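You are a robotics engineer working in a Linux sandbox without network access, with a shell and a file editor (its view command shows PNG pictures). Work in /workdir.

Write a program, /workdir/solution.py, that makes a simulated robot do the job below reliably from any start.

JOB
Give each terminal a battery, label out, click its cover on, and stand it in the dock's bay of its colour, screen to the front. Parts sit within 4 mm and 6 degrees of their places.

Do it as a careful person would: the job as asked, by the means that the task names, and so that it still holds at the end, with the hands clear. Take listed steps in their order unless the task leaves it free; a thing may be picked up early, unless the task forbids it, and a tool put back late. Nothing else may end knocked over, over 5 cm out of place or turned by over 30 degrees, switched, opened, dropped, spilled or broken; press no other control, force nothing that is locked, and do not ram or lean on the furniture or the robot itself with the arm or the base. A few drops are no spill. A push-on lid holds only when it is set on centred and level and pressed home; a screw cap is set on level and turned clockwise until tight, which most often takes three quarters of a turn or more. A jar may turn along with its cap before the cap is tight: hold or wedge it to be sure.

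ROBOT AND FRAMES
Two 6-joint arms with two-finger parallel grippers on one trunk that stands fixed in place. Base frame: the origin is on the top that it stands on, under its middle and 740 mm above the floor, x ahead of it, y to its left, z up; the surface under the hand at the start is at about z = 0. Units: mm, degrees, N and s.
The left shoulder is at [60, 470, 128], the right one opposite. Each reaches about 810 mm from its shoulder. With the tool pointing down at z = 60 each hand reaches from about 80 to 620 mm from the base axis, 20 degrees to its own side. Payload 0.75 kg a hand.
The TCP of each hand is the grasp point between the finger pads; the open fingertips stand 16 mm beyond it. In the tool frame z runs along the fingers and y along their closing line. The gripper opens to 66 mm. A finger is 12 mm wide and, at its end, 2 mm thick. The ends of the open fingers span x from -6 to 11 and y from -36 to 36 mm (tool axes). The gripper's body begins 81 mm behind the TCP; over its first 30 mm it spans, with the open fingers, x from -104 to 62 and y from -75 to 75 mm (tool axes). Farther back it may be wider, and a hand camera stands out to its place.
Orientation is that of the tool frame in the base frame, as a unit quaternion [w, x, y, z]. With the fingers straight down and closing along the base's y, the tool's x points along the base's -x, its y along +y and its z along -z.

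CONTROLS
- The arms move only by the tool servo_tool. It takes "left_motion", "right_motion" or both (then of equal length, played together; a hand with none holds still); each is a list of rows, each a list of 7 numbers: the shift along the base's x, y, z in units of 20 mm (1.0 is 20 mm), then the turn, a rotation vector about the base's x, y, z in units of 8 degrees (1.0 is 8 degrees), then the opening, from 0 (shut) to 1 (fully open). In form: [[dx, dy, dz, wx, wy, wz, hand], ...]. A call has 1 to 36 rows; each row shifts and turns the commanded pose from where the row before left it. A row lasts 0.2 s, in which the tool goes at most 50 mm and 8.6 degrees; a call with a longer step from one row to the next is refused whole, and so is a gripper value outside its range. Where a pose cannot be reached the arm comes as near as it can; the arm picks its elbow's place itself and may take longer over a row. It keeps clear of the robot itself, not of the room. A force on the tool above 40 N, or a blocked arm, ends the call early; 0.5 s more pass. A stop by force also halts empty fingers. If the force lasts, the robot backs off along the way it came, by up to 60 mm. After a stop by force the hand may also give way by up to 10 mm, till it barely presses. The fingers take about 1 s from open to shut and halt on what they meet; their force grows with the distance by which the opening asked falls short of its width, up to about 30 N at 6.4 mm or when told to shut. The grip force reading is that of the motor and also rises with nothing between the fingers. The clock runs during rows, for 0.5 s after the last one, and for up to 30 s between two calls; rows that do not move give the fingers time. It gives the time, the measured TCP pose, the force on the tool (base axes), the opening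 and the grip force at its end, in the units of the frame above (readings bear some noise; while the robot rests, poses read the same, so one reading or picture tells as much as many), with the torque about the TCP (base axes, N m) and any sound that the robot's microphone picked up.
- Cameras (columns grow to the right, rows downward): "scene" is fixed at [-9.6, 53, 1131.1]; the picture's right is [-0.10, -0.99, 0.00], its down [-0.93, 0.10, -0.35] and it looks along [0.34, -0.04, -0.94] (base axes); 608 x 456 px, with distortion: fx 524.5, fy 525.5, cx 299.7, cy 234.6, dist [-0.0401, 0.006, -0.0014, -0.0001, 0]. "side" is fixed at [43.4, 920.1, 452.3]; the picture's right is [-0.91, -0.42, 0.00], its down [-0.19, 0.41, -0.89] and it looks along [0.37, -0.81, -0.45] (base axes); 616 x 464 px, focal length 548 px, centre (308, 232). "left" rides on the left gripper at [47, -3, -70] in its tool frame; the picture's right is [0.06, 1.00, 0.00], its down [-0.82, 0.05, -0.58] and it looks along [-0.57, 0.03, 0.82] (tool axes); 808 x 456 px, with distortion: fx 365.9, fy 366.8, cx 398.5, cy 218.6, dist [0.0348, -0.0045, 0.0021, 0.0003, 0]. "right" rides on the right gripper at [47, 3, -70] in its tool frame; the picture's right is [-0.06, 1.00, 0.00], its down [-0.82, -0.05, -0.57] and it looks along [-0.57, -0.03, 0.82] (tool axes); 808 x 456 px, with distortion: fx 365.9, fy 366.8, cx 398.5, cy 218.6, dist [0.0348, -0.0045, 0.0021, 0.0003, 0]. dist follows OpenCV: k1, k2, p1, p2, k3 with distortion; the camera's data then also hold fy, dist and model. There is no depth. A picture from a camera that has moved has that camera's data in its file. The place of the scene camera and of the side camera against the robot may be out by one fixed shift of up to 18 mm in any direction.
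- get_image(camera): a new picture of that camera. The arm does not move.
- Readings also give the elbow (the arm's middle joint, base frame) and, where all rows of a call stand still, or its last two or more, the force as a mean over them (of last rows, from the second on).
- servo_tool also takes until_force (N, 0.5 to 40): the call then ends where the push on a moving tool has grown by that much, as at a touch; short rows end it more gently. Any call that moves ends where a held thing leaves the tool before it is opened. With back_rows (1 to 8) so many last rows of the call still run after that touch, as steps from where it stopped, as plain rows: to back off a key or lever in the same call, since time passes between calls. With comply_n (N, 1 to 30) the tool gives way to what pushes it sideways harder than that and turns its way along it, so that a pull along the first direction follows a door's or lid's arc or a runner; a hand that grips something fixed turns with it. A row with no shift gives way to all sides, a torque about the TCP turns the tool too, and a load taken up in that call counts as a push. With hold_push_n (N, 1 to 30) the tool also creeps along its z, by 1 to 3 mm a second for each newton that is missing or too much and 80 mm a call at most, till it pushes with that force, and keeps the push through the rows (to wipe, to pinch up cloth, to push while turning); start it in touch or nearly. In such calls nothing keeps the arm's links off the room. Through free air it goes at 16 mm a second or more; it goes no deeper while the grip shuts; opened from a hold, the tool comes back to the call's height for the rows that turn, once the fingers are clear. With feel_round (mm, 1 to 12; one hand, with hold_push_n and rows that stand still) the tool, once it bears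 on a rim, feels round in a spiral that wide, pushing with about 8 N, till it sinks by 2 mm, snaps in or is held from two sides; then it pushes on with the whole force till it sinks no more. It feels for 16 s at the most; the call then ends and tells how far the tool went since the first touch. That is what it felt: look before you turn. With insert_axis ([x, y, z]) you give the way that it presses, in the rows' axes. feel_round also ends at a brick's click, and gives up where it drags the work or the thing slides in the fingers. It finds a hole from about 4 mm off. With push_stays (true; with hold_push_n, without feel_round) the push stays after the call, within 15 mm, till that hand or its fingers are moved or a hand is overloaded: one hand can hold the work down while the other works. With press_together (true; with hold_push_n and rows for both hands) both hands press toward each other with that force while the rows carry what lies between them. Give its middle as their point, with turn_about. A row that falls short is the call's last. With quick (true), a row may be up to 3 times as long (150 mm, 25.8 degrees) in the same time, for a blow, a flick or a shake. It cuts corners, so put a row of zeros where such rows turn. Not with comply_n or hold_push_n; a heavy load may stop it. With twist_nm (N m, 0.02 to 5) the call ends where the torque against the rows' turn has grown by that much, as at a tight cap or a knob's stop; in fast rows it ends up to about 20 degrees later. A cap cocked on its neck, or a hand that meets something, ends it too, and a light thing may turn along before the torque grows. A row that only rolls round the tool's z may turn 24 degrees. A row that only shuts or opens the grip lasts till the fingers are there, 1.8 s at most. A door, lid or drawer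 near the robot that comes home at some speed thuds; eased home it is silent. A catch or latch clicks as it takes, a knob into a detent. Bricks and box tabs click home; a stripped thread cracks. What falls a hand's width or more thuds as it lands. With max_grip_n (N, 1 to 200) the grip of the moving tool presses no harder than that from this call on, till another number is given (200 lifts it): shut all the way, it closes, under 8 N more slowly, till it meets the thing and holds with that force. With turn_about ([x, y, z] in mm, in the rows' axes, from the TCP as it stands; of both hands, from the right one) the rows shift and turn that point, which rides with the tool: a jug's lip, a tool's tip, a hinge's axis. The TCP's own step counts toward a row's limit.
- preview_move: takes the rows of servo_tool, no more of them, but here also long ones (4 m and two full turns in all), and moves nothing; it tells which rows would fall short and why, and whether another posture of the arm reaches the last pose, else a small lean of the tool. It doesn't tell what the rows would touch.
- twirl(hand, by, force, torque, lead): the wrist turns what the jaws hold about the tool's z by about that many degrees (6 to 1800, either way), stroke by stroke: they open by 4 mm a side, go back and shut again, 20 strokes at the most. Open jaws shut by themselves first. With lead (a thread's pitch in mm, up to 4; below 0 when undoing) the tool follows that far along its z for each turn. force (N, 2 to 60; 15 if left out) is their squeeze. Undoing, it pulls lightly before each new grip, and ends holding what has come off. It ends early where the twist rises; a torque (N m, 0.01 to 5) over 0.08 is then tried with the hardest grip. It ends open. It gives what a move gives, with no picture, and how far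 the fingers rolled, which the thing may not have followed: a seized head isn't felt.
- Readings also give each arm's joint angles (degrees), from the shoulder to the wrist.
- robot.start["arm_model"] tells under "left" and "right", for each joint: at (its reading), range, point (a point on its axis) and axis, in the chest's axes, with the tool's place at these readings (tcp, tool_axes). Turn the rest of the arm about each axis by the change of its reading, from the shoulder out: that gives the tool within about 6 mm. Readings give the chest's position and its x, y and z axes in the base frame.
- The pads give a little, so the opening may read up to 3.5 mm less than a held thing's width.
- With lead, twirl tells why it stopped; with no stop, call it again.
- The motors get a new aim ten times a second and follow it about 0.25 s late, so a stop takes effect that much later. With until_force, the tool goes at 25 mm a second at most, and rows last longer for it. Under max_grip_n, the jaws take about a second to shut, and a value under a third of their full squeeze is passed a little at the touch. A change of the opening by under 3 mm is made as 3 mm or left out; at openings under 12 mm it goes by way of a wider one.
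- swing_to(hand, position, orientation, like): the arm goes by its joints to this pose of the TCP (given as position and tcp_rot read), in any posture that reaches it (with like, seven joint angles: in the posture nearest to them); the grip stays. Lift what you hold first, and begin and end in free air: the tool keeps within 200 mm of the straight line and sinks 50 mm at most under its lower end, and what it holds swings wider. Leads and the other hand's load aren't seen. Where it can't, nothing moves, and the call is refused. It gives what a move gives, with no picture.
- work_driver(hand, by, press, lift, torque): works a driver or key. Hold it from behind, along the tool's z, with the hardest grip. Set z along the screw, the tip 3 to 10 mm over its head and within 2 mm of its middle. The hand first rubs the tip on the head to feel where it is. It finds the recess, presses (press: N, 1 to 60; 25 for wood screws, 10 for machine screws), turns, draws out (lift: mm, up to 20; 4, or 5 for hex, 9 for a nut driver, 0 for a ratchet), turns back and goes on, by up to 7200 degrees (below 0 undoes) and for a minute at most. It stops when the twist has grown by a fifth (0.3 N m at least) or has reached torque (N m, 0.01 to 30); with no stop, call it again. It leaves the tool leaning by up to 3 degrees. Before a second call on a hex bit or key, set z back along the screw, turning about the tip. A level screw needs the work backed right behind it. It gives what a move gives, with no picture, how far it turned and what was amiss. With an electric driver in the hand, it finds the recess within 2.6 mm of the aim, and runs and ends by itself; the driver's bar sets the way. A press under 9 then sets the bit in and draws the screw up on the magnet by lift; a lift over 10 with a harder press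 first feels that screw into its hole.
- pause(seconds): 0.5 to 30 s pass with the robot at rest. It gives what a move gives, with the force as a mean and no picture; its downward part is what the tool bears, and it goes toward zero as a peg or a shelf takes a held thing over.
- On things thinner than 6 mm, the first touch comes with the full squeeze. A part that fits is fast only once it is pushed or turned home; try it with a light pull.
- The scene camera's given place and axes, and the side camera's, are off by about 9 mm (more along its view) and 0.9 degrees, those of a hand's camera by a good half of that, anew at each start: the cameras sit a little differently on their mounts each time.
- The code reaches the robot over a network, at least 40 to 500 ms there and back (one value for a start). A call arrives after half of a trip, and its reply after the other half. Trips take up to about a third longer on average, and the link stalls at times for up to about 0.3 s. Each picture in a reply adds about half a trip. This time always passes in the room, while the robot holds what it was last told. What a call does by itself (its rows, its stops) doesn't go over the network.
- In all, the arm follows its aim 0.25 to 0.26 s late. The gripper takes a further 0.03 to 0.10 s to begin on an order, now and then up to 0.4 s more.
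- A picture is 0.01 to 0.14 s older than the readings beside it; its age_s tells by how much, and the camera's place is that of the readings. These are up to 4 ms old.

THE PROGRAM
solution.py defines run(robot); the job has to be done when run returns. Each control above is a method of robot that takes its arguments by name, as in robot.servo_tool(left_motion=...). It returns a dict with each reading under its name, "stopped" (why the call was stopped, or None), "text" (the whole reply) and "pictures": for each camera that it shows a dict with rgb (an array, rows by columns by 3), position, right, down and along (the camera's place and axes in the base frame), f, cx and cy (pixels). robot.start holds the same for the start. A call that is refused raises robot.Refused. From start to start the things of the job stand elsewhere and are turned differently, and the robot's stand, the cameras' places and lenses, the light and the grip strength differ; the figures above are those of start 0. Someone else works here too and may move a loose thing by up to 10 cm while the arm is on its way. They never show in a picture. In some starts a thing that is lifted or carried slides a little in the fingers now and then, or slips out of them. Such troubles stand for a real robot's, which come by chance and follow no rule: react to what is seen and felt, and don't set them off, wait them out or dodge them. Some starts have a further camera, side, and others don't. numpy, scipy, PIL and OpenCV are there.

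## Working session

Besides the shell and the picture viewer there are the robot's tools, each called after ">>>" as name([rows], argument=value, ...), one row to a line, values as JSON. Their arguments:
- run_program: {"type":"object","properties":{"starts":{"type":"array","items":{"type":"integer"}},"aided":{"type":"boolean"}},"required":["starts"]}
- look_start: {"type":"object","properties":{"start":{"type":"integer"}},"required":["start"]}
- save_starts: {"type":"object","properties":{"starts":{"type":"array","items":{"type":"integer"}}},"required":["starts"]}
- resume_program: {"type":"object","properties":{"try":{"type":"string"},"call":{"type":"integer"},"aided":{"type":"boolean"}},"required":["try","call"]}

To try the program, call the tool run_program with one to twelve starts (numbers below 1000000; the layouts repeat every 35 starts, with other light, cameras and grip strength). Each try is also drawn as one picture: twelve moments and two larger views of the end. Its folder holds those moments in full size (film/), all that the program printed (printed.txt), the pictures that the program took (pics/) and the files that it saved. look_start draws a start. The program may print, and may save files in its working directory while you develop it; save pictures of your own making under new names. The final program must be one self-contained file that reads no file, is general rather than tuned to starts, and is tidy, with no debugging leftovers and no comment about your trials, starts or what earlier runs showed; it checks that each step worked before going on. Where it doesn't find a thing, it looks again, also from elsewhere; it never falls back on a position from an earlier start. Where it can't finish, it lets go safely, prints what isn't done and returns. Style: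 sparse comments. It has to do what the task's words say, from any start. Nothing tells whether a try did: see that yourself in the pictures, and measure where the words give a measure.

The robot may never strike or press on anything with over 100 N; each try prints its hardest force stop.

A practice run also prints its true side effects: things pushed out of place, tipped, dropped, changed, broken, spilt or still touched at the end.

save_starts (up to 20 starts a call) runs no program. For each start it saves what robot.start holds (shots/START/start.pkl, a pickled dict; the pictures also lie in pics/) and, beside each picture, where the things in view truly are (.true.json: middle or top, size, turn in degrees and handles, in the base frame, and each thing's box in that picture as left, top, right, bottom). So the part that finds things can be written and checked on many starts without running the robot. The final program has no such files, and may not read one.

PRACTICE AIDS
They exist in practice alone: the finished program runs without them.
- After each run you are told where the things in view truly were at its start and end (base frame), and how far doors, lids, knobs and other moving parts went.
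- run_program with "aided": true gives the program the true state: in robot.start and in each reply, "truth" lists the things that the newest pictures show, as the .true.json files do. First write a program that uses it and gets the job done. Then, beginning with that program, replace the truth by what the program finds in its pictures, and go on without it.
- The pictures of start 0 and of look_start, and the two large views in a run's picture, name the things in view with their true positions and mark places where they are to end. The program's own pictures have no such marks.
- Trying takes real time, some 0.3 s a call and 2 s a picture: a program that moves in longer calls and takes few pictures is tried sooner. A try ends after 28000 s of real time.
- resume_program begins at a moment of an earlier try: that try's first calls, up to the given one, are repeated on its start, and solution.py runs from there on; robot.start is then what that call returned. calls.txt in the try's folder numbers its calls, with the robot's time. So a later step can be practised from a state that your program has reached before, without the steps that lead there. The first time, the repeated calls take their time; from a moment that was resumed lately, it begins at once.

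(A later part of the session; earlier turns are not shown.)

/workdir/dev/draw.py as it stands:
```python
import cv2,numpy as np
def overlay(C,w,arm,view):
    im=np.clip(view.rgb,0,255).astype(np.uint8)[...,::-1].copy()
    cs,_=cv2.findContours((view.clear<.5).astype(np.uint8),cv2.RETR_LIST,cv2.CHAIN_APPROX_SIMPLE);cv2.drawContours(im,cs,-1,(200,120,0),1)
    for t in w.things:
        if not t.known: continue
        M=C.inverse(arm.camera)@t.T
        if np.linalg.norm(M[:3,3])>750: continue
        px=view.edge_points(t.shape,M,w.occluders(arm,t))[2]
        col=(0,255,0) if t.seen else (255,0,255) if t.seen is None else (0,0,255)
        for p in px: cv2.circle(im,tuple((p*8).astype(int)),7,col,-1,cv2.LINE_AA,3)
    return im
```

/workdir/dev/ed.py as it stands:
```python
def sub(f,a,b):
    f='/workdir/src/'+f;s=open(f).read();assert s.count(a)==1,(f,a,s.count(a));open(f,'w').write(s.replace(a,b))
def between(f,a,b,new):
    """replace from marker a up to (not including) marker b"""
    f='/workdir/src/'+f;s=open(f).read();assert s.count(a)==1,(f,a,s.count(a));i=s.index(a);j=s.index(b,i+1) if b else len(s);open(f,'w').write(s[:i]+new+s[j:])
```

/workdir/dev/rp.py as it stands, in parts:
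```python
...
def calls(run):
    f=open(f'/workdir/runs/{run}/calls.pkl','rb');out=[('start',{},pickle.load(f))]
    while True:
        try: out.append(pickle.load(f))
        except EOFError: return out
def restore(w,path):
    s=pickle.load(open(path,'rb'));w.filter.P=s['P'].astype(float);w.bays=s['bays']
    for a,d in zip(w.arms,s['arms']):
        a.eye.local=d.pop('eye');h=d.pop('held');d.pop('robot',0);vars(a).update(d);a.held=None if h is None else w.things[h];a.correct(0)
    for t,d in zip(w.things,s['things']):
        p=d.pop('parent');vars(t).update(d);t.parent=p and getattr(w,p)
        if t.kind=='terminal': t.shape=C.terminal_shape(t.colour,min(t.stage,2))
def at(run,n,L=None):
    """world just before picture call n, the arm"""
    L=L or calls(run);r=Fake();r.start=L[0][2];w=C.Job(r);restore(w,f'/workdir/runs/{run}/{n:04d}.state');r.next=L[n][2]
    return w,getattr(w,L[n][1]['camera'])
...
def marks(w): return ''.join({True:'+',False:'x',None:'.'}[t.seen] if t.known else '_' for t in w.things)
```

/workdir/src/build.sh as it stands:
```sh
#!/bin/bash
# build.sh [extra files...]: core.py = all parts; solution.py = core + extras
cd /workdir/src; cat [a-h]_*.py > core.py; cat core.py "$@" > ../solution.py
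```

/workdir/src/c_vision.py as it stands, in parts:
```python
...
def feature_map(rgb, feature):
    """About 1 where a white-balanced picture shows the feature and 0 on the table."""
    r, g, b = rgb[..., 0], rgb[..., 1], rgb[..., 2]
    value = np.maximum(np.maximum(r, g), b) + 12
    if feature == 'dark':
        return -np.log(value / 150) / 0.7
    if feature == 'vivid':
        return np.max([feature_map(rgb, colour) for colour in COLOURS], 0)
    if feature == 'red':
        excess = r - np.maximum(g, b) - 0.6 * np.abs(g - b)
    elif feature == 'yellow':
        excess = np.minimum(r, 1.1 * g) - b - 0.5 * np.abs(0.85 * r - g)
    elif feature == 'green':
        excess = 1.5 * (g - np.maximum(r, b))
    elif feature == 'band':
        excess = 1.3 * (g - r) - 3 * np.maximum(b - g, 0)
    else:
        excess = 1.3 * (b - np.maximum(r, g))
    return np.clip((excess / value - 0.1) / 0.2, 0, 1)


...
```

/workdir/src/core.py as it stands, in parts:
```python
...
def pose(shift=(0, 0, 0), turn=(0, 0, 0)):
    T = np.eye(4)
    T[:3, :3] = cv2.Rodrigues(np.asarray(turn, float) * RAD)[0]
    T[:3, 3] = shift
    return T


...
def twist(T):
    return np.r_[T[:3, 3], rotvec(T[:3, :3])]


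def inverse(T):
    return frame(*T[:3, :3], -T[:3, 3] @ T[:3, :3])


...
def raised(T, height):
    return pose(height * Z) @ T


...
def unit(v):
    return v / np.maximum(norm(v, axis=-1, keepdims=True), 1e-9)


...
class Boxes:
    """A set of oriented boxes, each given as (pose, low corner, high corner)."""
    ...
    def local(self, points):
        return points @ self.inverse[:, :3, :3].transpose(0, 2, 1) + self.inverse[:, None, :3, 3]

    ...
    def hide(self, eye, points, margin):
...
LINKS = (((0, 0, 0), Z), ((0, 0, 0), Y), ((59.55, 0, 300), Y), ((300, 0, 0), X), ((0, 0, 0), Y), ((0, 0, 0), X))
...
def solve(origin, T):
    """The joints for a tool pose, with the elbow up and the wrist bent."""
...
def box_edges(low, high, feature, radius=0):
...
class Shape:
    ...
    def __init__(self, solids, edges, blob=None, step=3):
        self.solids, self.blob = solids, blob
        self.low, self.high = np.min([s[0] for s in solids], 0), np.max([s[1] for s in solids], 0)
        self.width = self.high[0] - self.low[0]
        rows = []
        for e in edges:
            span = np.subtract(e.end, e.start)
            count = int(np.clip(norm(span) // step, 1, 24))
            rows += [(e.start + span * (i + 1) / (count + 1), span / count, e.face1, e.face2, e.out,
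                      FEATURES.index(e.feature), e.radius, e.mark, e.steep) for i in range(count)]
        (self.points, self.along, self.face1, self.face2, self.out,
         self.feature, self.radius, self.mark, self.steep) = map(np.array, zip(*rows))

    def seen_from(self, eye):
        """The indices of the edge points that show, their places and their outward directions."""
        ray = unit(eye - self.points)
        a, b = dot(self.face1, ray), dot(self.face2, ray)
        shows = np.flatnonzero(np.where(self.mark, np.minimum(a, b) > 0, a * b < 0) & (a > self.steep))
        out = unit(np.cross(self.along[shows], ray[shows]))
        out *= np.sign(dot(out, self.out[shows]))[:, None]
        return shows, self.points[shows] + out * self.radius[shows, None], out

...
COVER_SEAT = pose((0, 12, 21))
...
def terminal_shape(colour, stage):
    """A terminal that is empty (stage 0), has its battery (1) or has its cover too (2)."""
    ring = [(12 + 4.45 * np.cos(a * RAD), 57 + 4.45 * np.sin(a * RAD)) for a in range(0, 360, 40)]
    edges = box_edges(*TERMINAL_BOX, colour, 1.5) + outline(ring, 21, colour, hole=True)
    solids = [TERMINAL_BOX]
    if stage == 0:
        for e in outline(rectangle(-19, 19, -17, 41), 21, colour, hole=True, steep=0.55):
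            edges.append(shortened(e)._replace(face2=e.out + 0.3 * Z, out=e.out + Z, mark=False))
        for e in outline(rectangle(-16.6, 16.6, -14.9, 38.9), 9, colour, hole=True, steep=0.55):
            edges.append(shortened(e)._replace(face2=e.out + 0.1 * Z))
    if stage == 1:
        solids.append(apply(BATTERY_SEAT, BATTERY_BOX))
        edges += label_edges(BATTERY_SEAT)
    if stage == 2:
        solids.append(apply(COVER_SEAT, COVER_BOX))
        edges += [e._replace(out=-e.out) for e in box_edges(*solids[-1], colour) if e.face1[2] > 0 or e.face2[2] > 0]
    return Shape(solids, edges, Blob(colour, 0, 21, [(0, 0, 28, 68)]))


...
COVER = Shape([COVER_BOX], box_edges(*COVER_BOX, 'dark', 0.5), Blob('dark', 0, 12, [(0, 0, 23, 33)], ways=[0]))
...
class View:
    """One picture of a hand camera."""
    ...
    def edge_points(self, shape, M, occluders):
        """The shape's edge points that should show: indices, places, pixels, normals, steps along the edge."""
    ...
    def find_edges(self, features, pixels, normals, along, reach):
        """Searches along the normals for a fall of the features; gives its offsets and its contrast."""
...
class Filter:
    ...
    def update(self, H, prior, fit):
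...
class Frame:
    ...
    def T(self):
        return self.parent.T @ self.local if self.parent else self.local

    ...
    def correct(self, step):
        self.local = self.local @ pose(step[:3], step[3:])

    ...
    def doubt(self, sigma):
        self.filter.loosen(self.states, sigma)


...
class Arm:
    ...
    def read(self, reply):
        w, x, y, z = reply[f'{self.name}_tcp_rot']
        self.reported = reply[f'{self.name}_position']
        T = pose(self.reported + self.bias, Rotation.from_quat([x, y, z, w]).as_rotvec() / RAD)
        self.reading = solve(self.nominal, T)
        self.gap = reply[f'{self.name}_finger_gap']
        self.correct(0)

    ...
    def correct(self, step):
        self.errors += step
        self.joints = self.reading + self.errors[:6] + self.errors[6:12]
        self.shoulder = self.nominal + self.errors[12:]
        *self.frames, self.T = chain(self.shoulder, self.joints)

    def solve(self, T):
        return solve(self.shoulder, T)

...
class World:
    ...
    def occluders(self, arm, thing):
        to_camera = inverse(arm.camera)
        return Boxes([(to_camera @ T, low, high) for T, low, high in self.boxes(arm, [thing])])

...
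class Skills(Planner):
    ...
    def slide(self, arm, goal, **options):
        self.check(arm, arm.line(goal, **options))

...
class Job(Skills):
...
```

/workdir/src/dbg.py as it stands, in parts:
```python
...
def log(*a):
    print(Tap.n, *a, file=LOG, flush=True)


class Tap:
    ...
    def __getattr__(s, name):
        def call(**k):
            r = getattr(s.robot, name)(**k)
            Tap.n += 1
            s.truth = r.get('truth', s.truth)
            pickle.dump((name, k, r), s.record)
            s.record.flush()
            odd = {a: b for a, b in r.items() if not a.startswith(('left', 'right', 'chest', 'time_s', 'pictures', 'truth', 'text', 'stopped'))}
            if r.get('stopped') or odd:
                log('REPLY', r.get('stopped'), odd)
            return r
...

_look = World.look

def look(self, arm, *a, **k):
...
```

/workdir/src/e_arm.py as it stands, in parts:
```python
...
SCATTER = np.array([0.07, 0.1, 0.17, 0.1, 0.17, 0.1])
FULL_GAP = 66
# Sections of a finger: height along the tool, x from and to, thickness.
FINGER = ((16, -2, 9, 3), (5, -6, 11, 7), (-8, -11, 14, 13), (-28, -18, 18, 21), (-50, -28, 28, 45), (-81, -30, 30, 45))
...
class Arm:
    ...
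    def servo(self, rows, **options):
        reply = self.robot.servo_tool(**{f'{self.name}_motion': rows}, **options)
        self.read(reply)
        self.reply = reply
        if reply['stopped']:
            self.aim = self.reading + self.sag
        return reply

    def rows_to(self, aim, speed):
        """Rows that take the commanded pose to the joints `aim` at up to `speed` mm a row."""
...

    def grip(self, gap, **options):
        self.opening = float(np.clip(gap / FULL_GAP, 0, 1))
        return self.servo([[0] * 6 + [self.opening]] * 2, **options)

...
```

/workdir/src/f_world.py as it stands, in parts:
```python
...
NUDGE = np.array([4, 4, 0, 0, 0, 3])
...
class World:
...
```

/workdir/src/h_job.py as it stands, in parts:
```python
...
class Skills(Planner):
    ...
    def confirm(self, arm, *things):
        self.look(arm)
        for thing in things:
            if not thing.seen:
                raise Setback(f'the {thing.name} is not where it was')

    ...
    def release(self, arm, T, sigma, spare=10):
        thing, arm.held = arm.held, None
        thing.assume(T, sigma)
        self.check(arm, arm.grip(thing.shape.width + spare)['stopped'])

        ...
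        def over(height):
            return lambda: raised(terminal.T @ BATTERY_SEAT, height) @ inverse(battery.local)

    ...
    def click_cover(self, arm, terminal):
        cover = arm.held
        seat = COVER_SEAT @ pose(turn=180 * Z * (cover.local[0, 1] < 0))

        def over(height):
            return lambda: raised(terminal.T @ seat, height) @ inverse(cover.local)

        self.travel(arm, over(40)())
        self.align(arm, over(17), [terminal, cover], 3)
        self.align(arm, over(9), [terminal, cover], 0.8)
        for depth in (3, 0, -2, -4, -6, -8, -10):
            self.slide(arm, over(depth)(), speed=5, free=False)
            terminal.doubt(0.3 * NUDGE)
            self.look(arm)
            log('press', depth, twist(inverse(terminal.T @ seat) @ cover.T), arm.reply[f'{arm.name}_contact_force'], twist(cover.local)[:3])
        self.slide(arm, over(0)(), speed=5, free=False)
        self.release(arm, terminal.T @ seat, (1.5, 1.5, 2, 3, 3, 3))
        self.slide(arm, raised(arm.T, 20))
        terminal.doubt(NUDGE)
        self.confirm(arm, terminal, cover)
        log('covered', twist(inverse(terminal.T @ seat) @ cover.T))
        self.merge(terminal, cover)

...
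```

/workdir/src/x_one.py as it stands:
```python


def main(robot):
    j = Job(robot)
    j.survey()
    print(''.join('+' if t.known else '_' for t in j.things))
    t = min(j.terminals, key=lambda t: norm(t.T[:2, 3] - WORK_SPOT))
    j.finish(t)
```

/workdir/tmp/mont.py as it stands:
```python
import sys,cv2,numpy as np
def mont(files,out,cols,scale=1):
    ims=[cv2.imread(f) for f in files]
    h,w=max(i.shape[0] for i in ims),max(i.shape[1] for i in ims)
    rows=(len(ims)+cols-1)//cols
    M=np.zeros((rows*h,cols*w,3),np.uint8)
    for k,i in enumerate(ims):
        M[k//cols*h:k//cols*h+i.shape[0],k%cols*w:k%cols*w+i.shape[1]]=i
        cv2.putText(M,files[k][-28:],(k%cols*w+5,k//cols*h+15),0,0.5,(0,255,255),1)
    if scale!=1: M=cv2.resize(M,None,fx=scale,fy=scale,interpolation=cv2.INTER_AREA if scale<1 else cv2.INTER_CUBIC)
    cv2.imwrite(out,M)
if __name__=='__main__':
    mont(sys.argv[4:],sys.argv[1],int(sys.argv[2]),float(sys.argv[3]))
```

>>> run_program(starts=[0,1])

```text
start 0: the program ran to its end; ended at 151 s after 127 calls; force stops 0; side effects: none; picture: runs/015_start0/film.png
truly, at the start (base frame, mm): red terminal middle [371.0, 238.0, 11.0], turned 103.0 degrees; battery pack middle [509.0, -364.0, 9.0], turned -123.0 degrees; yellow terminal middle [257.0, 470.0, 11.0], turned -127.0 degrees; battery pack middle [411.0, -68.0, 9.0], turned -12.0 degrees; green terminal middle [309.0, 86.0, 11.0], turned 90.0 degrees; battery pack middle [235.0, -196.0, 9.0], turned 98.0 degrees; blue terminal middle [368.0, 333.0, 11.0], turned 88.0 degrees; battery pack middle [237.0, -296.0, 9.0], turned -116.0 degrees; battery cover middle [308.0, -65.0, 6.0], turned -15.0 degrees; battery cover middle [384.0, -209.0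, 6.0], turned -73.0 degrees; battery cover middle [390.0, -364.0, 6.0], turned 37.0 degrees; battery cover middle [359.0, -505.0, 6.0], turned 178.0 degrees; terminal leaflet middle [614.0, 317.0, 133.0], turned -84.0 degrees
truly, at the end (base frame, mm): red terminal middle [371.0, 238.0, 11.0], turned 103.0 degrees; battery pack middle [509.0, -364.0, 9.0], turned -123.0 degrees; yellow terminal middle [257.0, 470.0, 11.0], turned -127.0 degrees; battery pack middle [214.0, -11.0, 18.0], turned 121.0 degrees; green terminal middle [224.0, -4.0, 11.0], turned 120.0 degrees; battery pack middle [235.0, -196.0, 9.0], turned 98.0 degrees; blue terminal middle [368.0, 333.0, 11.0], turned 88.0 degrees; battery pack middle [237.0, -296.0, 9.0], turned -116.0 degrees; battery cover middle [214.0, -10.0, 28.0], turned -59.0 degrees; battery cover middle [384.0, -209.0, 6.0], turned -73.0 degrees; battery cover middle [390.0, -364.0, 6.0], turned 37.0 degrees; battery cover middle [359.0, -505.0, 6.0], turned 178.0 degrees
+++++++++++++
<run_path>.Setback: the green terminal is not where it was
calls 127 wall 239 cpu 21

start 1: the program ran to its end; ended at 110 s after 65 calls; force stops 0; side effects: terminal cover is still touched; terminal cover does not stay where it was left; picture: runs/015_start1/film.png
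truly, at the start (base frame, mm): red terminal middle [338.0, 243.0, 11.0], turned 93.0 degrees; battery pack middle [356.0, 86.0, 9.0], turned 83.0 degrees; yellow terminal middle [349.0, 487.0, 11.0], turned -79.0 degrees; battery pack middle [247.0, -460.0, 9.0], turned -42.0 degrees; green terminal middle [238.0, 51.0, 11.0], turned 90.0 degrees; battery pack middle [230.0, -363.0, 9.0], turned 78.0 degrees; blue terminal middle [369.0, 333.0, 11.0], turned 86.0 degrees; battery pack middle [124.0, -106.0, 9.0], turned 80.0 degrees; battery cover middle [334.0, -74.0, 6.0], turned 180.0 degrees; battery cover middle [321.0, -162.0, 6.0], turned -116.0 degrees; battery cover middle [351.0, -292.0, 6.0], turned -122.0 degrees; battery cover middle [497.0, -478.0, 6.0], turned 31.0 degrees; terminal leaflet middle [639.0, 316.0, 133.0], turned -90.0 degrees
truly, at the end (base frame, mm): red terminal middle [338.0, 243.0, 11.0], turned 93.0 degrees; battery pack middle [225.0, 53.0, 18.0], turned 90.0 degrees; yellow terminal middle [349.0, 487.0, 11.0], turned -79.0 degrees; battery pack middle [247.0, -460.0, 9.0], turned -42.0 degrees; green terminal middle [238.0, 53.0, 11.0], turned 90.0 degrees; battery pack middle [230.0, -363.0, 9.0], turned 78.0 degrees; blue terminal middle [369.0, 333.0, 11.0], turned 86.0 degrees; battery pack middle [124.0, -106.0, 9.0], turned 80.0 degrees; battery cover middle [225.0, 51.0, 40.0], turned -89.0 degrees; battery cover middle [321.0, -162.0, 6.0], turned -116.0 degrees; battery cover middle [351.0, -292.0, 6.0], turned -122.0 degrees; battery cover middle [497.0, -478.0, 6.0], turned 31.0 degrees; terminal leaflet middle [639.0, 316.0, 133.0], turned -90.0 degrees
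+++++++++++++
<run_path>.Setback: the cover is not where it was
calls 65 wall 151 cpu 16
```

```bash
cd /workdir; for s in 0 1; do grep -v "look\|^ \|^$" runs/015_start$s/log.txt | cut -c1-150 | sed -n '/ in /,$p'; done
```

```text
79 in [ 0.3 -0.3 -0.6] 0.40331676307539743
82 REPLY None {'taken': ''}
82 seated [ 0.4  0.   0.8  1.2 -0.3  0. ]
82 pick cover right [314.1 -68.5  -0.   -0.1   0.  164. ] [ -0.   -3.   19.  127.3 127.3   0. ]
84 REPLY None {'taken': ''}
86 REPLY None {'taken': ''}
86   align [3.6 0.5 2.2] 0.6
88 REPLY None {'taken': ''}
88   align [ 1.3 -0.9  0.9] 0.3
90 REPLY None {'taken': ''}
90   align [ 0.3 -0.  -0.7] 0.2
91 clasp cover 45.2
93 REPLY None {'taken': ''}
93 held [-0.4  0.   0.1  0.1  0.1  0.2]
96 REPLY None {'taken': ''}
96   align [ 0.2  0.3 -1.3] 1.1
98 REPLY None {'taken': ''}
98   align [0.8 0.6 1.7] 0.4
100 REPLY None {'taken': ''}
100   align [-0.  -0.1  0.7] 0.3
102 REPLY None {'taken': ''}
102 press 3 [ 0.1  0.1  4.1 -0.2 -0.2  0.2] [-0.5, 1.5, 3.8] [ 2.5 -0.1 19.6]
104 REPLY None {'taken': ''}
104 press 0 [-0.3  0.4  1.4 -0.2 -0.2  0.2] [0.1, 1.8, 3.6] [ 2.5 -0.2 19.6]
106 REPLY None {'taken': ''}
106 press -2 [-0.1  0.1  1.3 -0.  -0.3  0.1] [-3.8, -10.7, 2.3] [ 2.5 -0.2 19.6]
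108 REPLY None {'taken': ''}
108 press -4 [ 0.2 -0.4  1.2 -0.  -0.1  0.3] [-4.2, -10.6, 5.9] [ 2.6 -0.2 19.5]
110 REPLY None {'taken': ''}
110 press -6 [ 0.2 -0.6  1.1 -0.4 -0.4  0.5] [1.9, 5.6, 11.5] [ 2.6 -0.3 19.4]
112 REPLY None {'taken': ''}
112 press -8 [ 0.2 -0.5  1.1 -0.3 -0.4  0.5] [-0.6, -1.8, 12.1] [ 2.6 -0.3 19.4]
114 REPLY None {'taken': ''}
114 press -10 [ 0.3 -0.6  1.1 -0.3 -0.5  0.5] [-1.5, -6.8, 14.8] [ 2.6 -0.3 19.3]
118 REPLY None {'taken': ''}
118 covered [-0.  -1.2  0.7  0.9 -0.3  0.8]
118 pick green terminal left [230.9  -6.4  -0.4  -0.   -0.1 119.7] [ -0.  -11.   20.  127.3 127.3   0. ]
121 REPLY None {'taken': ''}
123 REPLY None {'taken': ''}
123   align [-0.9 -1.8  1.9] 0.6
125 REPLY None {'taken': ''}
125   align [-0.2 -0.8  0.3] 0.5
127 REPLY None {'taken': ''}
127 SETBACK the green terminal is not where it was
127 Traceback (most recent call last):
<run_path>.Setback: the green terminal is not where it was
49 in [ 0.7 -0.4  2.8] 0.6588276938415752
52 REPLY None {'taken': ''}
52 seated [ 0.6  0.6  0.5  1.1 -0.1 -0. ]
52 pick cover right [341.7 -74.1  -0.   -0.    0.   -0.1] [ -0.   -3.   19.  127.3 127.3   0. ]
55 REPLY None {'taken': ''}
57 REPLY None {'taken': ''}
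57   align [-1.1  1.3  0.5] 0.7
59 REPLY None {'taken': ''}
59   align [-0.5  0.7 -0.4] 0.1
60 clasp cover 45.1
62 REPLY None {'taken': ''}
62 held [ 1.2  0.  -1.   0.   0.1  0. ]
65 REPLY None {'taken': ''}
65 SETBACK the cover is not where it was
65 Traceback (most recent call last):
<run_path>.Setback: the cover is not where it was
```

```bash
cd /workdir; ./py - <<'E'
from rp import *
L=calls('015_start0')
print(L[113][2]['text'])
for n,(a,k,r) in enumerate(L):
    t=r.get('text','')
    if any(w in t.lower() for w in ('sound','click','heard','microph','thud')): print(n,t[-200:])
E
sed -i "s/'text', 'stopped'))}/'text', 'stopped', 'taken'))}/" src/dbg.py
python3 tmp/mont.py tmp/m.png 2 0.8 runs/015_start0/0114.jpg runs/015_start0/0118.jpg runs/015_start0/0127.jpg runs/015_start1/0065.jpg
```

```text
time_s: 133.6
left_position: [290.7, 390.6, 254.6]
left_tcp_rot: [-0.019, 0.173, 0.985, 0.01]
left_contact_force: [1.1, -0.3, -0.9]
left_torque: [0.01, -0.02, 0.03]
left_finger_gap: 65.5
left_grip_force: 0.1
left_joint angles: [19.7, -20.0, 0.0, 105.5, -0.9, 96.9, -0.4]
left_elbow: [16.0, 485.9, 430.1]
right_position: [221.3, -9.1, 36.4]
right_tcp_rot: [0.016, -0.292, 0.956, -0.025]
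right_contact_force: [-1.5, -6.8, 14.8]
right_torque: [-0.23, 0.12, 0.02]
right_finger_gap: 45.2
right_grip_force: 29.6
right_joint angles: [72.0, 33.1, 0.0, 78.5, -3.3, 69.7, 39.2]
right_elbow: [125.9, -267.0, 347.0]
right joints allow a turn about the tool's z of: [130.0, -210.0]
chest position: [0.3, 0.0, 127.9]
chest axes: [[1.0, 0.0, 0.0001], [0.0, 1.0, 0.0], [-0.0001, 0.0, 1.0]]
```

View /workdir/tmp/m.png

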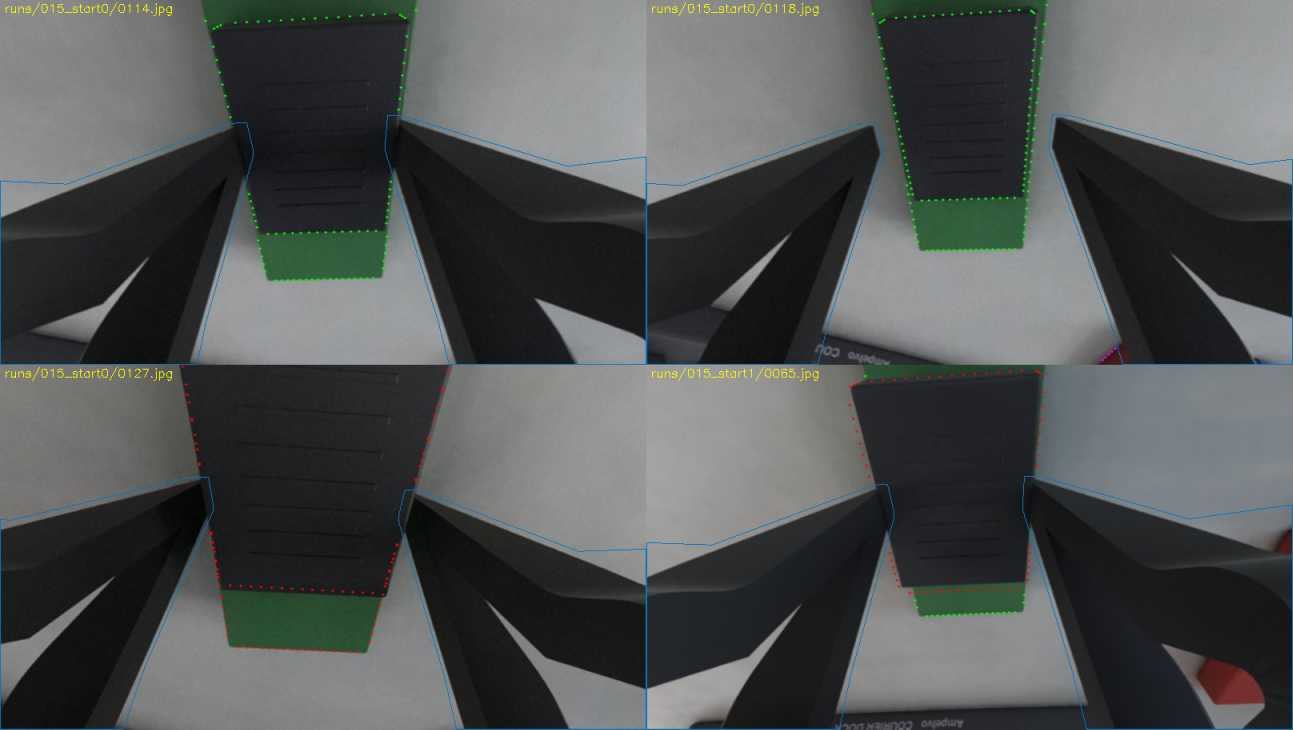

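```bash
cd /workdir; cat > dev/st.py <<'E'
import pickle
def restore(C,w,path):
    s=pickle.load(open(path,'rb'));w.filter.P=s['P'].astype(float);w.bays=s['bays']
    byid={t.states[0]:t for t in w.things};w.things=[byid[d['states'][0]] for d in s['things']]
    for a,d in zip(w.arms,s['arms']):
        a.eye.local=d.pop('eye');h=d.pop('held');d.pop('robot',0);vars(a).update(d);a.held=None if h is None else w.things[h];a.correct(0)
    for t,d in zip(w.things,s['things']):
        p=d.pop('parent');vars(t).update(d);t.parent=p and getattr(w,p)
        if t.kind=='terminal': t.shape=C.terminal_shape(t.colour,min(t.stage,2))
    vars(w).update(s.get('more',{}))
E
./py - <<'E'
s=open('dev/rp.py').read();i=s.index('def restore');j=s.index('def at(')
s=s[:i]+'from st import restore\n'+s[j:].replace("restore(w,","restore(C,w,");open('dev/rp.py','w').write(s)
from ed import *
sub('dbg.py',"_look = World.look","""def resumed(robot, run, n):
    from st import restore
    j = Job(robot)
    restore(type('C', (), dict(terminal_shape=staticmethod(terminal_shape))), j, f'/workdir/runs/{run}/{n:04d}.state')
    return j


_look = World.look""")
E
cat > src/x_press.py <<'E'


def main(robot):
    j = resumed(robot, '015_start0', 114)
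    arm, terminal = j.right, j.terminals[2]
    cover = arm.held
    seat = COVER_SEAT @ pose(turn=180 * Z * (cover.local[0, 1] < 0))
    for depth in (-10, -13, -16, -19, -22, -25, -28):
        j.slide(arm, raised(terminal.T @ seat, depth) @ inverse(cover.local), speed=5, free=False)
        terminal.doubt(0.3 * NUDGE)
        j.look(arm)
        print('press', depth, twist(inverse(terminal.T @ seat) @ cover.T), arm.reply[f'{arm.name}_contact_force'], twist(cover.local)[:3])
E
src/build.sh dbg.py x_press.py; sed -n 112,116p runs/015_start0/calls.txt | cut -c1-120
```

```text
112 132.4 s get_image
113 133.6 s servo_tool
114 133.6 s get_image
115 135.3 s servo_tool
116 136.5 s servo_tool
```

>>> resume_program(try="015_start0", call=113)

```text
start 0: the program ran to its end; ended at 146 s after 14 calls; force stops 0; side effects: terminal cover is still touched; picture: runs/016_start0/film.png
truly, at the start (base frame, mm): red terminal middle [371.0, 238.0, 11.0], turned 103.0 degrees; battery pack middle [509.0, -364.0, 9.0], turned -123.0 degrees; yellow terminal middle [257.0, 470.0, 11.0], turned -127.0 degrees; battery pack middle [411.0, -68.0, 9.0], turned -12.0 degrees; green terminal middle [309.0, 86.0, 11.0], turned 90.0 degrees; battery pack middle [235.0, -196.0, 9.0], turned 98.0 degrees; blue terminal middle [368.0, 333.0, 11.0], turned 88.0 degrees; battery pack middle [237.0, -296.0, 9.0], turned -116.0 degrees; battery cover middle [308.0, -65.0, 6.0], turned -15.0 degrees; battery cover middle [384.0, -209.0, 6.0], turned -73.0 degrees; battery cover middle [390.0, -364.0, 6.0], turned 37.0 degrees; battery cover middle [359.0, -505.0, 6.0], turned 178.0 degrees; terminal leaflet middle [614.0, 317.0, 133.0], turned -84.0 degrees
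truly, at the end (base frame, mm): red terminal middle [371.0, 238.0, 11.0], turned 103.0 degrees; battery pack middle [509.0, -364.0, 9.0], turned -123.0 degrees; yellow terminal middle [257.0, 470.0, 11.0], turned -127.0 degrees; battery pack middle [219.0, 5.0, 18.0], turned 120.0 degrees; green terminal middle [230.0, 12.0, 11.0], turned 120.0 degrees; battery pack middle [235.0, -196.0, 9.0], turned 98.0 degrees; blue terminal middle [368.0, 333.0, 11.0], turned 88.0 degrees; battery pack middle [237.0, -296.0, 9.0], turned -116.0 degrees; battery cover middle [220.0, 6.0, 27.0], turned -60.0 degrees; battery cover middle [384.0, -209.0, 6.0], turned -73.0 degrees; battery cover middle [390.0, -364.0, 6.0], turned 37.0 degrees; battery cover middle [359.0, -505.0, 6.0], turned 178.0 degrees; terminal leaflet middle [614.0, 317.0, 133.0], turned -84.0 degrees
press -10 [ 0.4 -0.7  1.  -0.3 -0.5  0.5] [-2.1, -7.5, 14.0] [ 2.6 -0.3 19.3]
press -13 [-0.2 -0.5  0.  -0.4 -0.8  0.5] [-1.4, -4.2, 15.1] [ 2.4 -0.3 19.4]
press -16 [-0.2 -0.4  0.  -0.3 -0.7  0.5] [-3.0, -8.8, 19.3] [ 2.3 -0.3 19.4]
press -19 [-0.1 -0.6 -0.  -0.3 -1.1  0.6] [0.1, -0.2, 22.5] [ 2.4 -0.4 19.2]
press -22 [-0.  -0.8 -0.  -0.3 -1.2  0.6] [-0.3, -1.2, 25.2] [ 2.6 -0.4 19. ]
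press -25 [-0.  -1.1 -0.2 -0.3 -1.4  0.5] [-2.4, -7.7, 27.0] [ 2.7 -0.4 18.7]
press -28 [-0.  -0.8 -0.1 -0.5 -1.7  0.5] [-2.6, -11.6, 27.0] [ 3.  -0.4 18.3]
calls 14 wall 30 cpu 3
```

```bash
cd /workdir; cat runs/016_start0/log.txt | head; ./py - <<'E'
from rp import *
from fr import tcp
L=calls('016_start0')
for n,(a,k,r) in enumerate(L):
    if a=='servo_tool': print(n,r['right_position'],r['right_joint angles'],[l for l in r['text'].split('\n') if not l.startswith(('left','right','chest','time'))])
E
cat runs/016_start0/calls.txt | head -5;  python3 tmp/mont.py tmp/m.png 2 0.8 runs/016_start0/0002.jpg runs/016_start0/0004.jpg
```

```text
2 look r ...+....+... 0.3s
3 REPLY None {'heard': 'snap'}
4 look r ...+....+... 0.2s
6 look r ...+....+... 0.1s
8 look r ...+....+... 0.2s
10 look r ...+....+... 0.2s
12 look r ...+....+... 0.2s
14 look r ...+....+... 0.2s
1 [221.3, -9.0, 36.4] [72.0, 33.1, 0.0, 78.5, -3.3, 69.6, 39.2] []
3 [221.7, -7.6, 35.3] [72.0, 33.3, 0.0, 78.5, -3.2, 69.2, 39.2] ['heard: snap']
5 [221.7, -7.5, 35.3] [72.0, 33.3, 0.0, 78.5, -3.2, 69.2, 39.2] []
7 [222.4, -5.3, 35.1] [72.0, 33.3, 0.0, 78.6, -3.3, 68.5, 39.4] []
9 [223.4, -1.9, 35.0] [72.2, 33.2, 0.0, 78.7, -3.9, 67.3, 39.9] []
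11 [224.5, 1.5, 34.8] [72.5, 33.3, 0.0, 78.7, -4.6, 66.3, 40.6] []
13 [225.8, 6.1, 34.4] [72.7, 33.4, 0.0, 78.6, -5.3, 64.9, 41.2] []
1 1.9 s servo_tool
2 5.0 s servo_tool
3 6.8 s servo_tool
4 6.9 s get_image
5 11.1 s servo_tool
```

View /workdir/tmp/m.png

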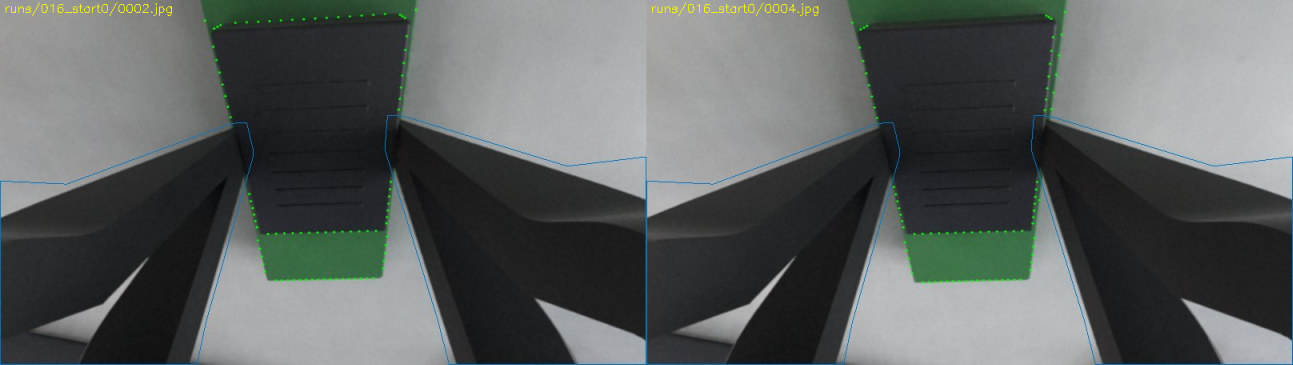

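```bash
cd /workdir; ./py - <<'E'
from ed import *
sub('b_models.py',"""        edges += [e._replace(out=-e.out) for e in box_edges(*solids[-1], colour) if e.face1[2] > 0 or e.face2[2] > 0]""","""        edges += box_edges(*solids[-1], 'dark', 0.5)""")
sub('b_models.py',"""        out = unit(np.cross(self.along[shows], ray[shows]))""","""        if len(self.solids) > 1:
            shows = shows[~self.body.hide(eye, self.points[shows], -1)]
        out = unit(np.cross(self.along[shows], ray[shows]))""")
sub('b_models.py',"        rows = []\n","        self.body = Boxes([(pose(), *solid) for solid in solids])\n        rows = []\n")
E
src/build.sh; cat > tmp/t5.py <<'E'
from rp import *
from core import *
L=calls('015_start1')
for n in (60,61,63,64): print(n,L[n][2]['right_finger_gap'],L[n][2]['right_grip_force'],L[n][2]['stopped'],L[n][2]['right_contact_force'])
w,arm=at('015_start1',65,L);c=arm.held;l0=c.local.copy()
fit0=View.fit
def fit(s,shape,e,p,*a,**k):
    f=fit0(s,shape,e,p,*a,**k)
    if f and shape is COVER: print(f.shift,'q %.2f vis %.2f'%(f.quality,f.visible),'gate %.1f'%(f.shift@np.linalg.solve(p,f.shift)),np.sqrt(np.diag(p)))
    return f
View.fit=fit
v=w.look(arm);print(marks(w),twist(inverse(l0)@c.local))
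a=L[62][2]['pictures']['right']['rgb'];b=L[65][2]['pictures']['right']['rgb']
cv2.imwrite('tmp/m.png',cv2.resize(np.hstack([a[:330,220:600],b[:330,220:600]])[...,::-1],None,fx=1.8,fy=1.8))
w,arm=at('015_start0',127);v=w.look(arm);print(marks(w))
E
./py tmp/t5.py
```

```text
60 45.1 28.3 None [3.3, 6.6, 6.1]
61 45.1 27.7 None [-0.1, 1.0, -5.7]
63 45.1 27.8 None [1.7, 2.0, 4.2]
64 45.1 28.1 None [0.9, 1.6, 3.7]
[-0.2 -0.1 -0.8  0.5 -0.  -0.1] q 0.26 vis 0.79 gate 2.7 [0.3 0.5 0.6 0.8 0.5 0.2]
[ 0.1  0.  -2.7  0.3 -0.  -0.2] q 0.58 vis 0.82 gate 1.5 [0.4 2.8 2.8 4.1 0.6 0.3]
[ 0.2  0.  -2.7  0.5 -0.  -0.3] q 0.58 vis 0.82 gate 0.3 [ 0.8  8.2  8.2 11.9  0.9  0.8]
........x... [0. 0. 0. 0. 0. 0.]
...+.......
```

View /workdir/tmp/m.png

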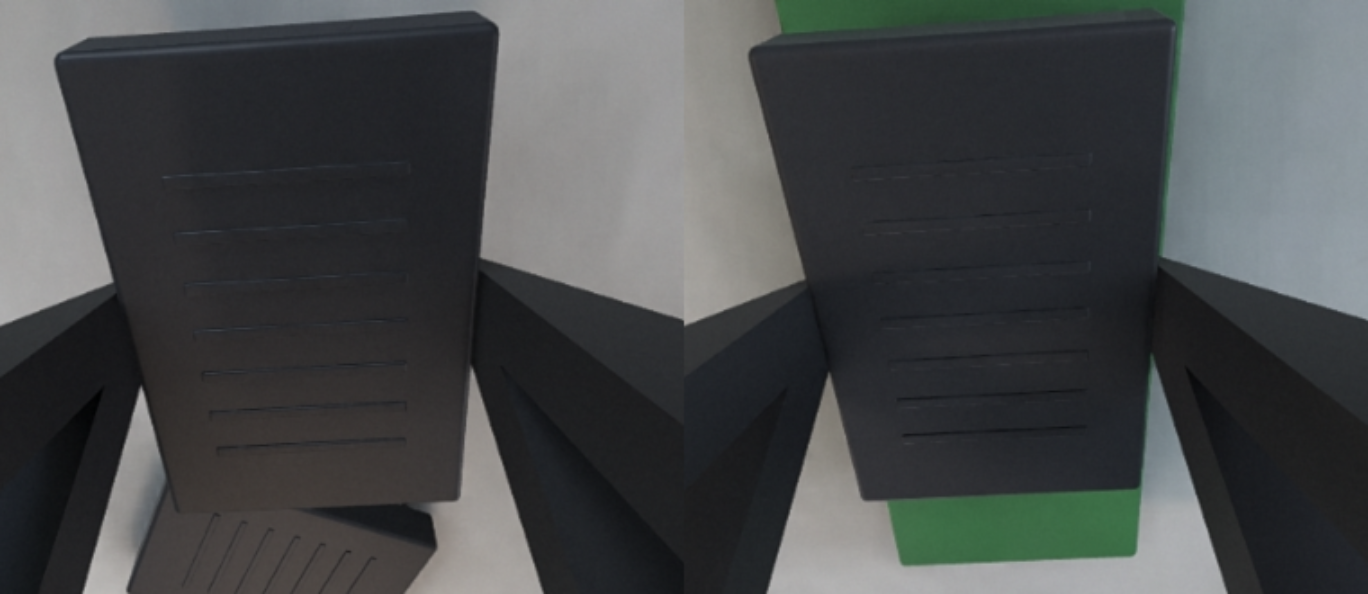

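```bash
cd /workdir; cat >> dev/rp.py <<'E'
def fitshow(w,arm,view,t,T=None,scale=2,reach=6):
    """edges of thing t at pose T: green hit, red no contrast, yellow off; blue = found"""
    M=C.inverse(arm.camera)@(t.T if T is None else T)
    i,pts,px,nm,al=view.edge_points(t.shape,M,w.occluders(arm,t));off,con=view.find_edges(t.shape.feature[i],px,nm,al,reach)
    im=cv2.resize(np.clip(view.rgb*1.3,0,255).astype(np.uint8)[...,::-1],None,fx=scale,fy=scale)
    for p,n,o,c in zip(px,nm,off,con):
        P=lambda q:tuple(((q+.5)*scale).astype(int))
        cv2.circle(im,P(p),2,(0,0,255) if c<.25 else (0,255,255) if abs(o)>2 else (0,255,0),-1)
        if c>=.25 and abs(o)>2: cv2.circle(im,P(p+o*n),1,(255,80,0),-1)
    return im
E
cat > tmp/t5.py <<'E'
from rp import *
from core import *
w,arm=at('015_start1',65);c=arm.held
v=w.look(arm);cv2.imwrite('tmp/m.png',fitshow(w,arm,v,c,c.T@pose((.1,0,-2.7),(.3,0,-.2)))[:640,400:1240])
print(v.rgb[2:22:2,400].round())
E
./py tmp/t5.py
```

```text
[[37. 65. 43.]
 [37. 65. 44.]
 [36. 65. 43.]
 [36. 64. 44.]
 [40. 58. 47.]
 [42. 51. 50.]
 [46. 52. 53.]
 [42. 48. 50.]
 [35. 38. 42.]
 [39. 42. 46.]]
```

View /workdir/tmp/m.png

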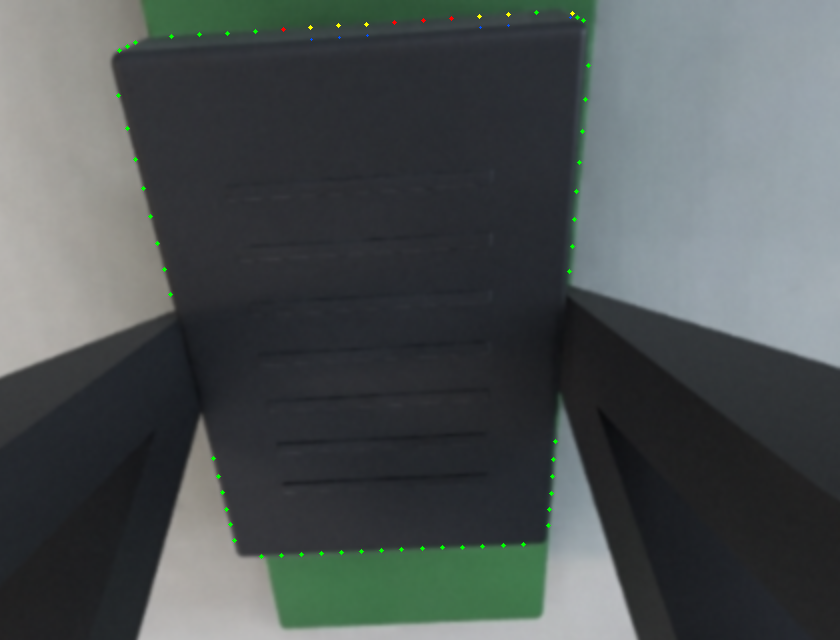

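```bash
cd /workdir; ./py - <<'E'
from ed import *
sub('c_vision.py',"        return -np.log(value / 150) / 0.7","""        tint = np.maximum(0.8 * (value - 12) - np.minimum(np.minimum(r, g), b), 0)
        return -np.log((value + 3 * tint) / 150) / 0.7""")
sub('e_arm.py',"FULL_GAP = 66\n","""# In N mm per degree.
STIFFNESS = np.array([750, 4600, 4000, 180, 650, 180])
FULL_GAP = 66
""")
sub('e_arm.py',"    def grip(self",'''    def push(self, rest, force):
        """Leans from the aim `rest` so that the tool bears with a force without creeping sideways."""
        torques = [T[:3, :3] @ axis @ np.cross((self.T - T)[:3, 3], force) for T, (_, axis) in zip(self.frames, LINKS)]
        return self.servo(self.rows_to(rest + torques / STIFFNESS, 4) + [[0] * 6 + [self.opening]] * 2)

    def grip(self''')
between('h_job.py',"        for depth in (3, 0","        self.release(arm, terminal.T @ seat","""        self.slide(arm, over(0.5)(), speed=4, free=False)
        self.confirm(arm, terminal, cover)
        log('on', twist(inverse(terminal.T @ seat) @ cover.T))
        rest = arm.aim
        for force in (12, 18, 24, 30):
            reply = arm.push(rest, -force * Z)
            log('press', force, arm.reply[f'{arm.name}_contact_force'], arm.T[:3, 3])
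            if reply.get('heard'):
                break
        arm.push(rest, 0 * Z)
""")
sub('h_job.py',"""        self.release(arm, terminal.T @ seat, (1.5, 1.5, 2, 3, 3, 3))""","""        self.release(arm, terminal.T @ seat, (1.5, 1.5, 2, 3, 3, 3), spare=8)""")
E
src/build.sh dbg.py x_one.py
```

```text
(no output)
```

>>> run_program(starts=[0,1])

```text
start 0: the program ran to its end; ended at 118 s after 90 calls; force stops 0; side effects: terminal cover is still touched; picture: runs/017_start0/film.png
truly, at the start (base frame, mm): red terminal middle [371.0, 238.0, 11.0], turned 103.0 degrees; battery pack middle [509.0, -364.0, 9.0], turned -123.0 degrees; yellow terminal middle [257.0, 470.0, 11.0], turned -127.0 degrees; battery pack middle [411.0, -68.0, 9.0], turned -12.0 degrees; green terminal middle [309.0, 86.0, 11.0], turned 90.0 degrees; battery pack middle [235.0, -196.0, 9.0], turned 98.0 degrees; blue terminal middle [368.0, 333.0, 11.0], turned 88.0 degrees; battery pack middle [237.0, -296.0, 9.0], turned -116.0 degrees; battery cover middle [308.0, -65.0, 6.0], turned -15.0 degrees; battery cover middle [384.0, -209.0, 6.0], turned -73.0 degrees; battery cover middle [390.0, -364.0, 6.0], turned 37.0 degrees; battery cover middle [359.0, -505.0, 6.0], turned 178.0 degrees; terminal leaflet middle [614.0, 317.0, 133.0], turned -84.0 degrees
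truly, at the end (base frame, mm): red terminal middle [371.0, 238.0, 11.0], turned 103.0 degrees; battery pack middle [509.0, -364.0, 9.0], turned -123.0 degrees; yellow terminal middle [257.0, 470.0, 11.0], turned -127.0 degrees; battery pack middle [212.0, -13.0, 18.0], turned 121.0 degrees; green terminal middle [223.0, -6.0, 11.0], turned 121.0 degrees; battery pack middle [235.0, -196.0, 9.0], turned 98.0 degrees; blue terminal middle [368.0, 333.0, 11.0], turned 88.0 degrees; battery pack middle [237.0, -296.0, 9.0], turned -116.0 degrees; battery cover middle [213.0, -13.0, 44.0], turned -59.0 degrees; battery cover middle [384.0, -209.0, 6.0], turned -73.0 degrees; battery cover middle [390.0, -364.0, 6.0], turned 37.0 degrees; battery cover middle [359.0, -505.0, 6.0], turned 178.0 degrees; terminal leaflet middle [614.0, 317.0, 133.0], turned -84.0 degrees
+++++++++++++
<run_path>.Setback: the green terminal is not where it was
calls 90 wall 180 cpu 15

start 1: the program ran to its end; ended at 73 s after 41 calls; force stops 0; side effects: none; picture: runs/017_start1/film.png
truly, at the start (base frame, mm): red terminal middle [338.0, 243.0, 11.0], turned 93.0 degrees; battery pack middle [356.0, 86.0, 9.0], turned 83.0 degrees; yellow terminal middle [349.0, 487.0, 11.0], turned -79.0 degrees; battery pack middle [247.0, -460.0, 9.0], turned -42.0 degrees; green terminal middle [238.0, 51.0, 11.0], turned 90.0 degrees; battery pack middle [230.0, -363.0, 9.0], turned 78.0 degrees; blue terminal middle [369.0, 333.0, 11.0], turned 86.0 degrees; battery pack middle [124.0, -106.0, 9.0], turned 80.0 degrees; battery cover middle [334.0, -74.0, 6.0], turned 180.0 degrees; battery cover middle [321.0, -162.0, 6.0], turned -116.0 degrees; battery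 cover middle [351.0, -292.0, 6.0], turned -122.0 degrees; battery cover middle [497.0, -478.0, 6.0], turned 31.0 degrees; terminal leaflet middle [639.0, 316.0, 133.0], turned -90.0 degrees
truly, at the end (base frame, mm): red terminal middle [338.0, 243.0, 11.0], turned 93.0 degrees; battery pack middle [356.0, 83.0, 9.0], turned 77.0 degrees; yellow terminal middle [349.0, 487.0, 11.0], turned -79.0 degrees; battery pack middle [247.0, -460.0, 9.0], turned -42.0 degrees; green terminal middle [238.0, 51.0, 11.0], turned 90.0 degrees; battery pack middle [230.0, -363.0, 9.0], turned 78.0 degrees; blue terminal middle [369.0, 333.0, 11.0], turned 86.0 degrees; battery pack middle [124.0, -106.0, 9.0], turned 80.0 degrees; battery cover middle [334.0, -74.0, 6.0], turned 180.0 degrees; battery cover middle [321.0, -162.0, 6.0], turned -116.0 degrees; battery cover middle [351.0, -292.0, 6.0], turned -122.0 degrees; battery cover middle [497.0, -478.0, 6.0], turned 31.0 degrees; terminal leaflet middle [639.0, 316.0, 133.0], turned -90.0 degrees
+++++++++++++
<run_path>.Setback: the left arm was stopped: stopped in row 4 (left hand): the held thing left the tool; the commanded pose is now the measured one
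calls 41 wall 106 cpu 12
```

```bash
cd /workdir; for s in 0 1; do grep -v "look\|^ \|^$" runs/017_start$s/log.txt | cut -c1-150 | sed -n '/ on /,$p'; done
```

```text
(no output)
```

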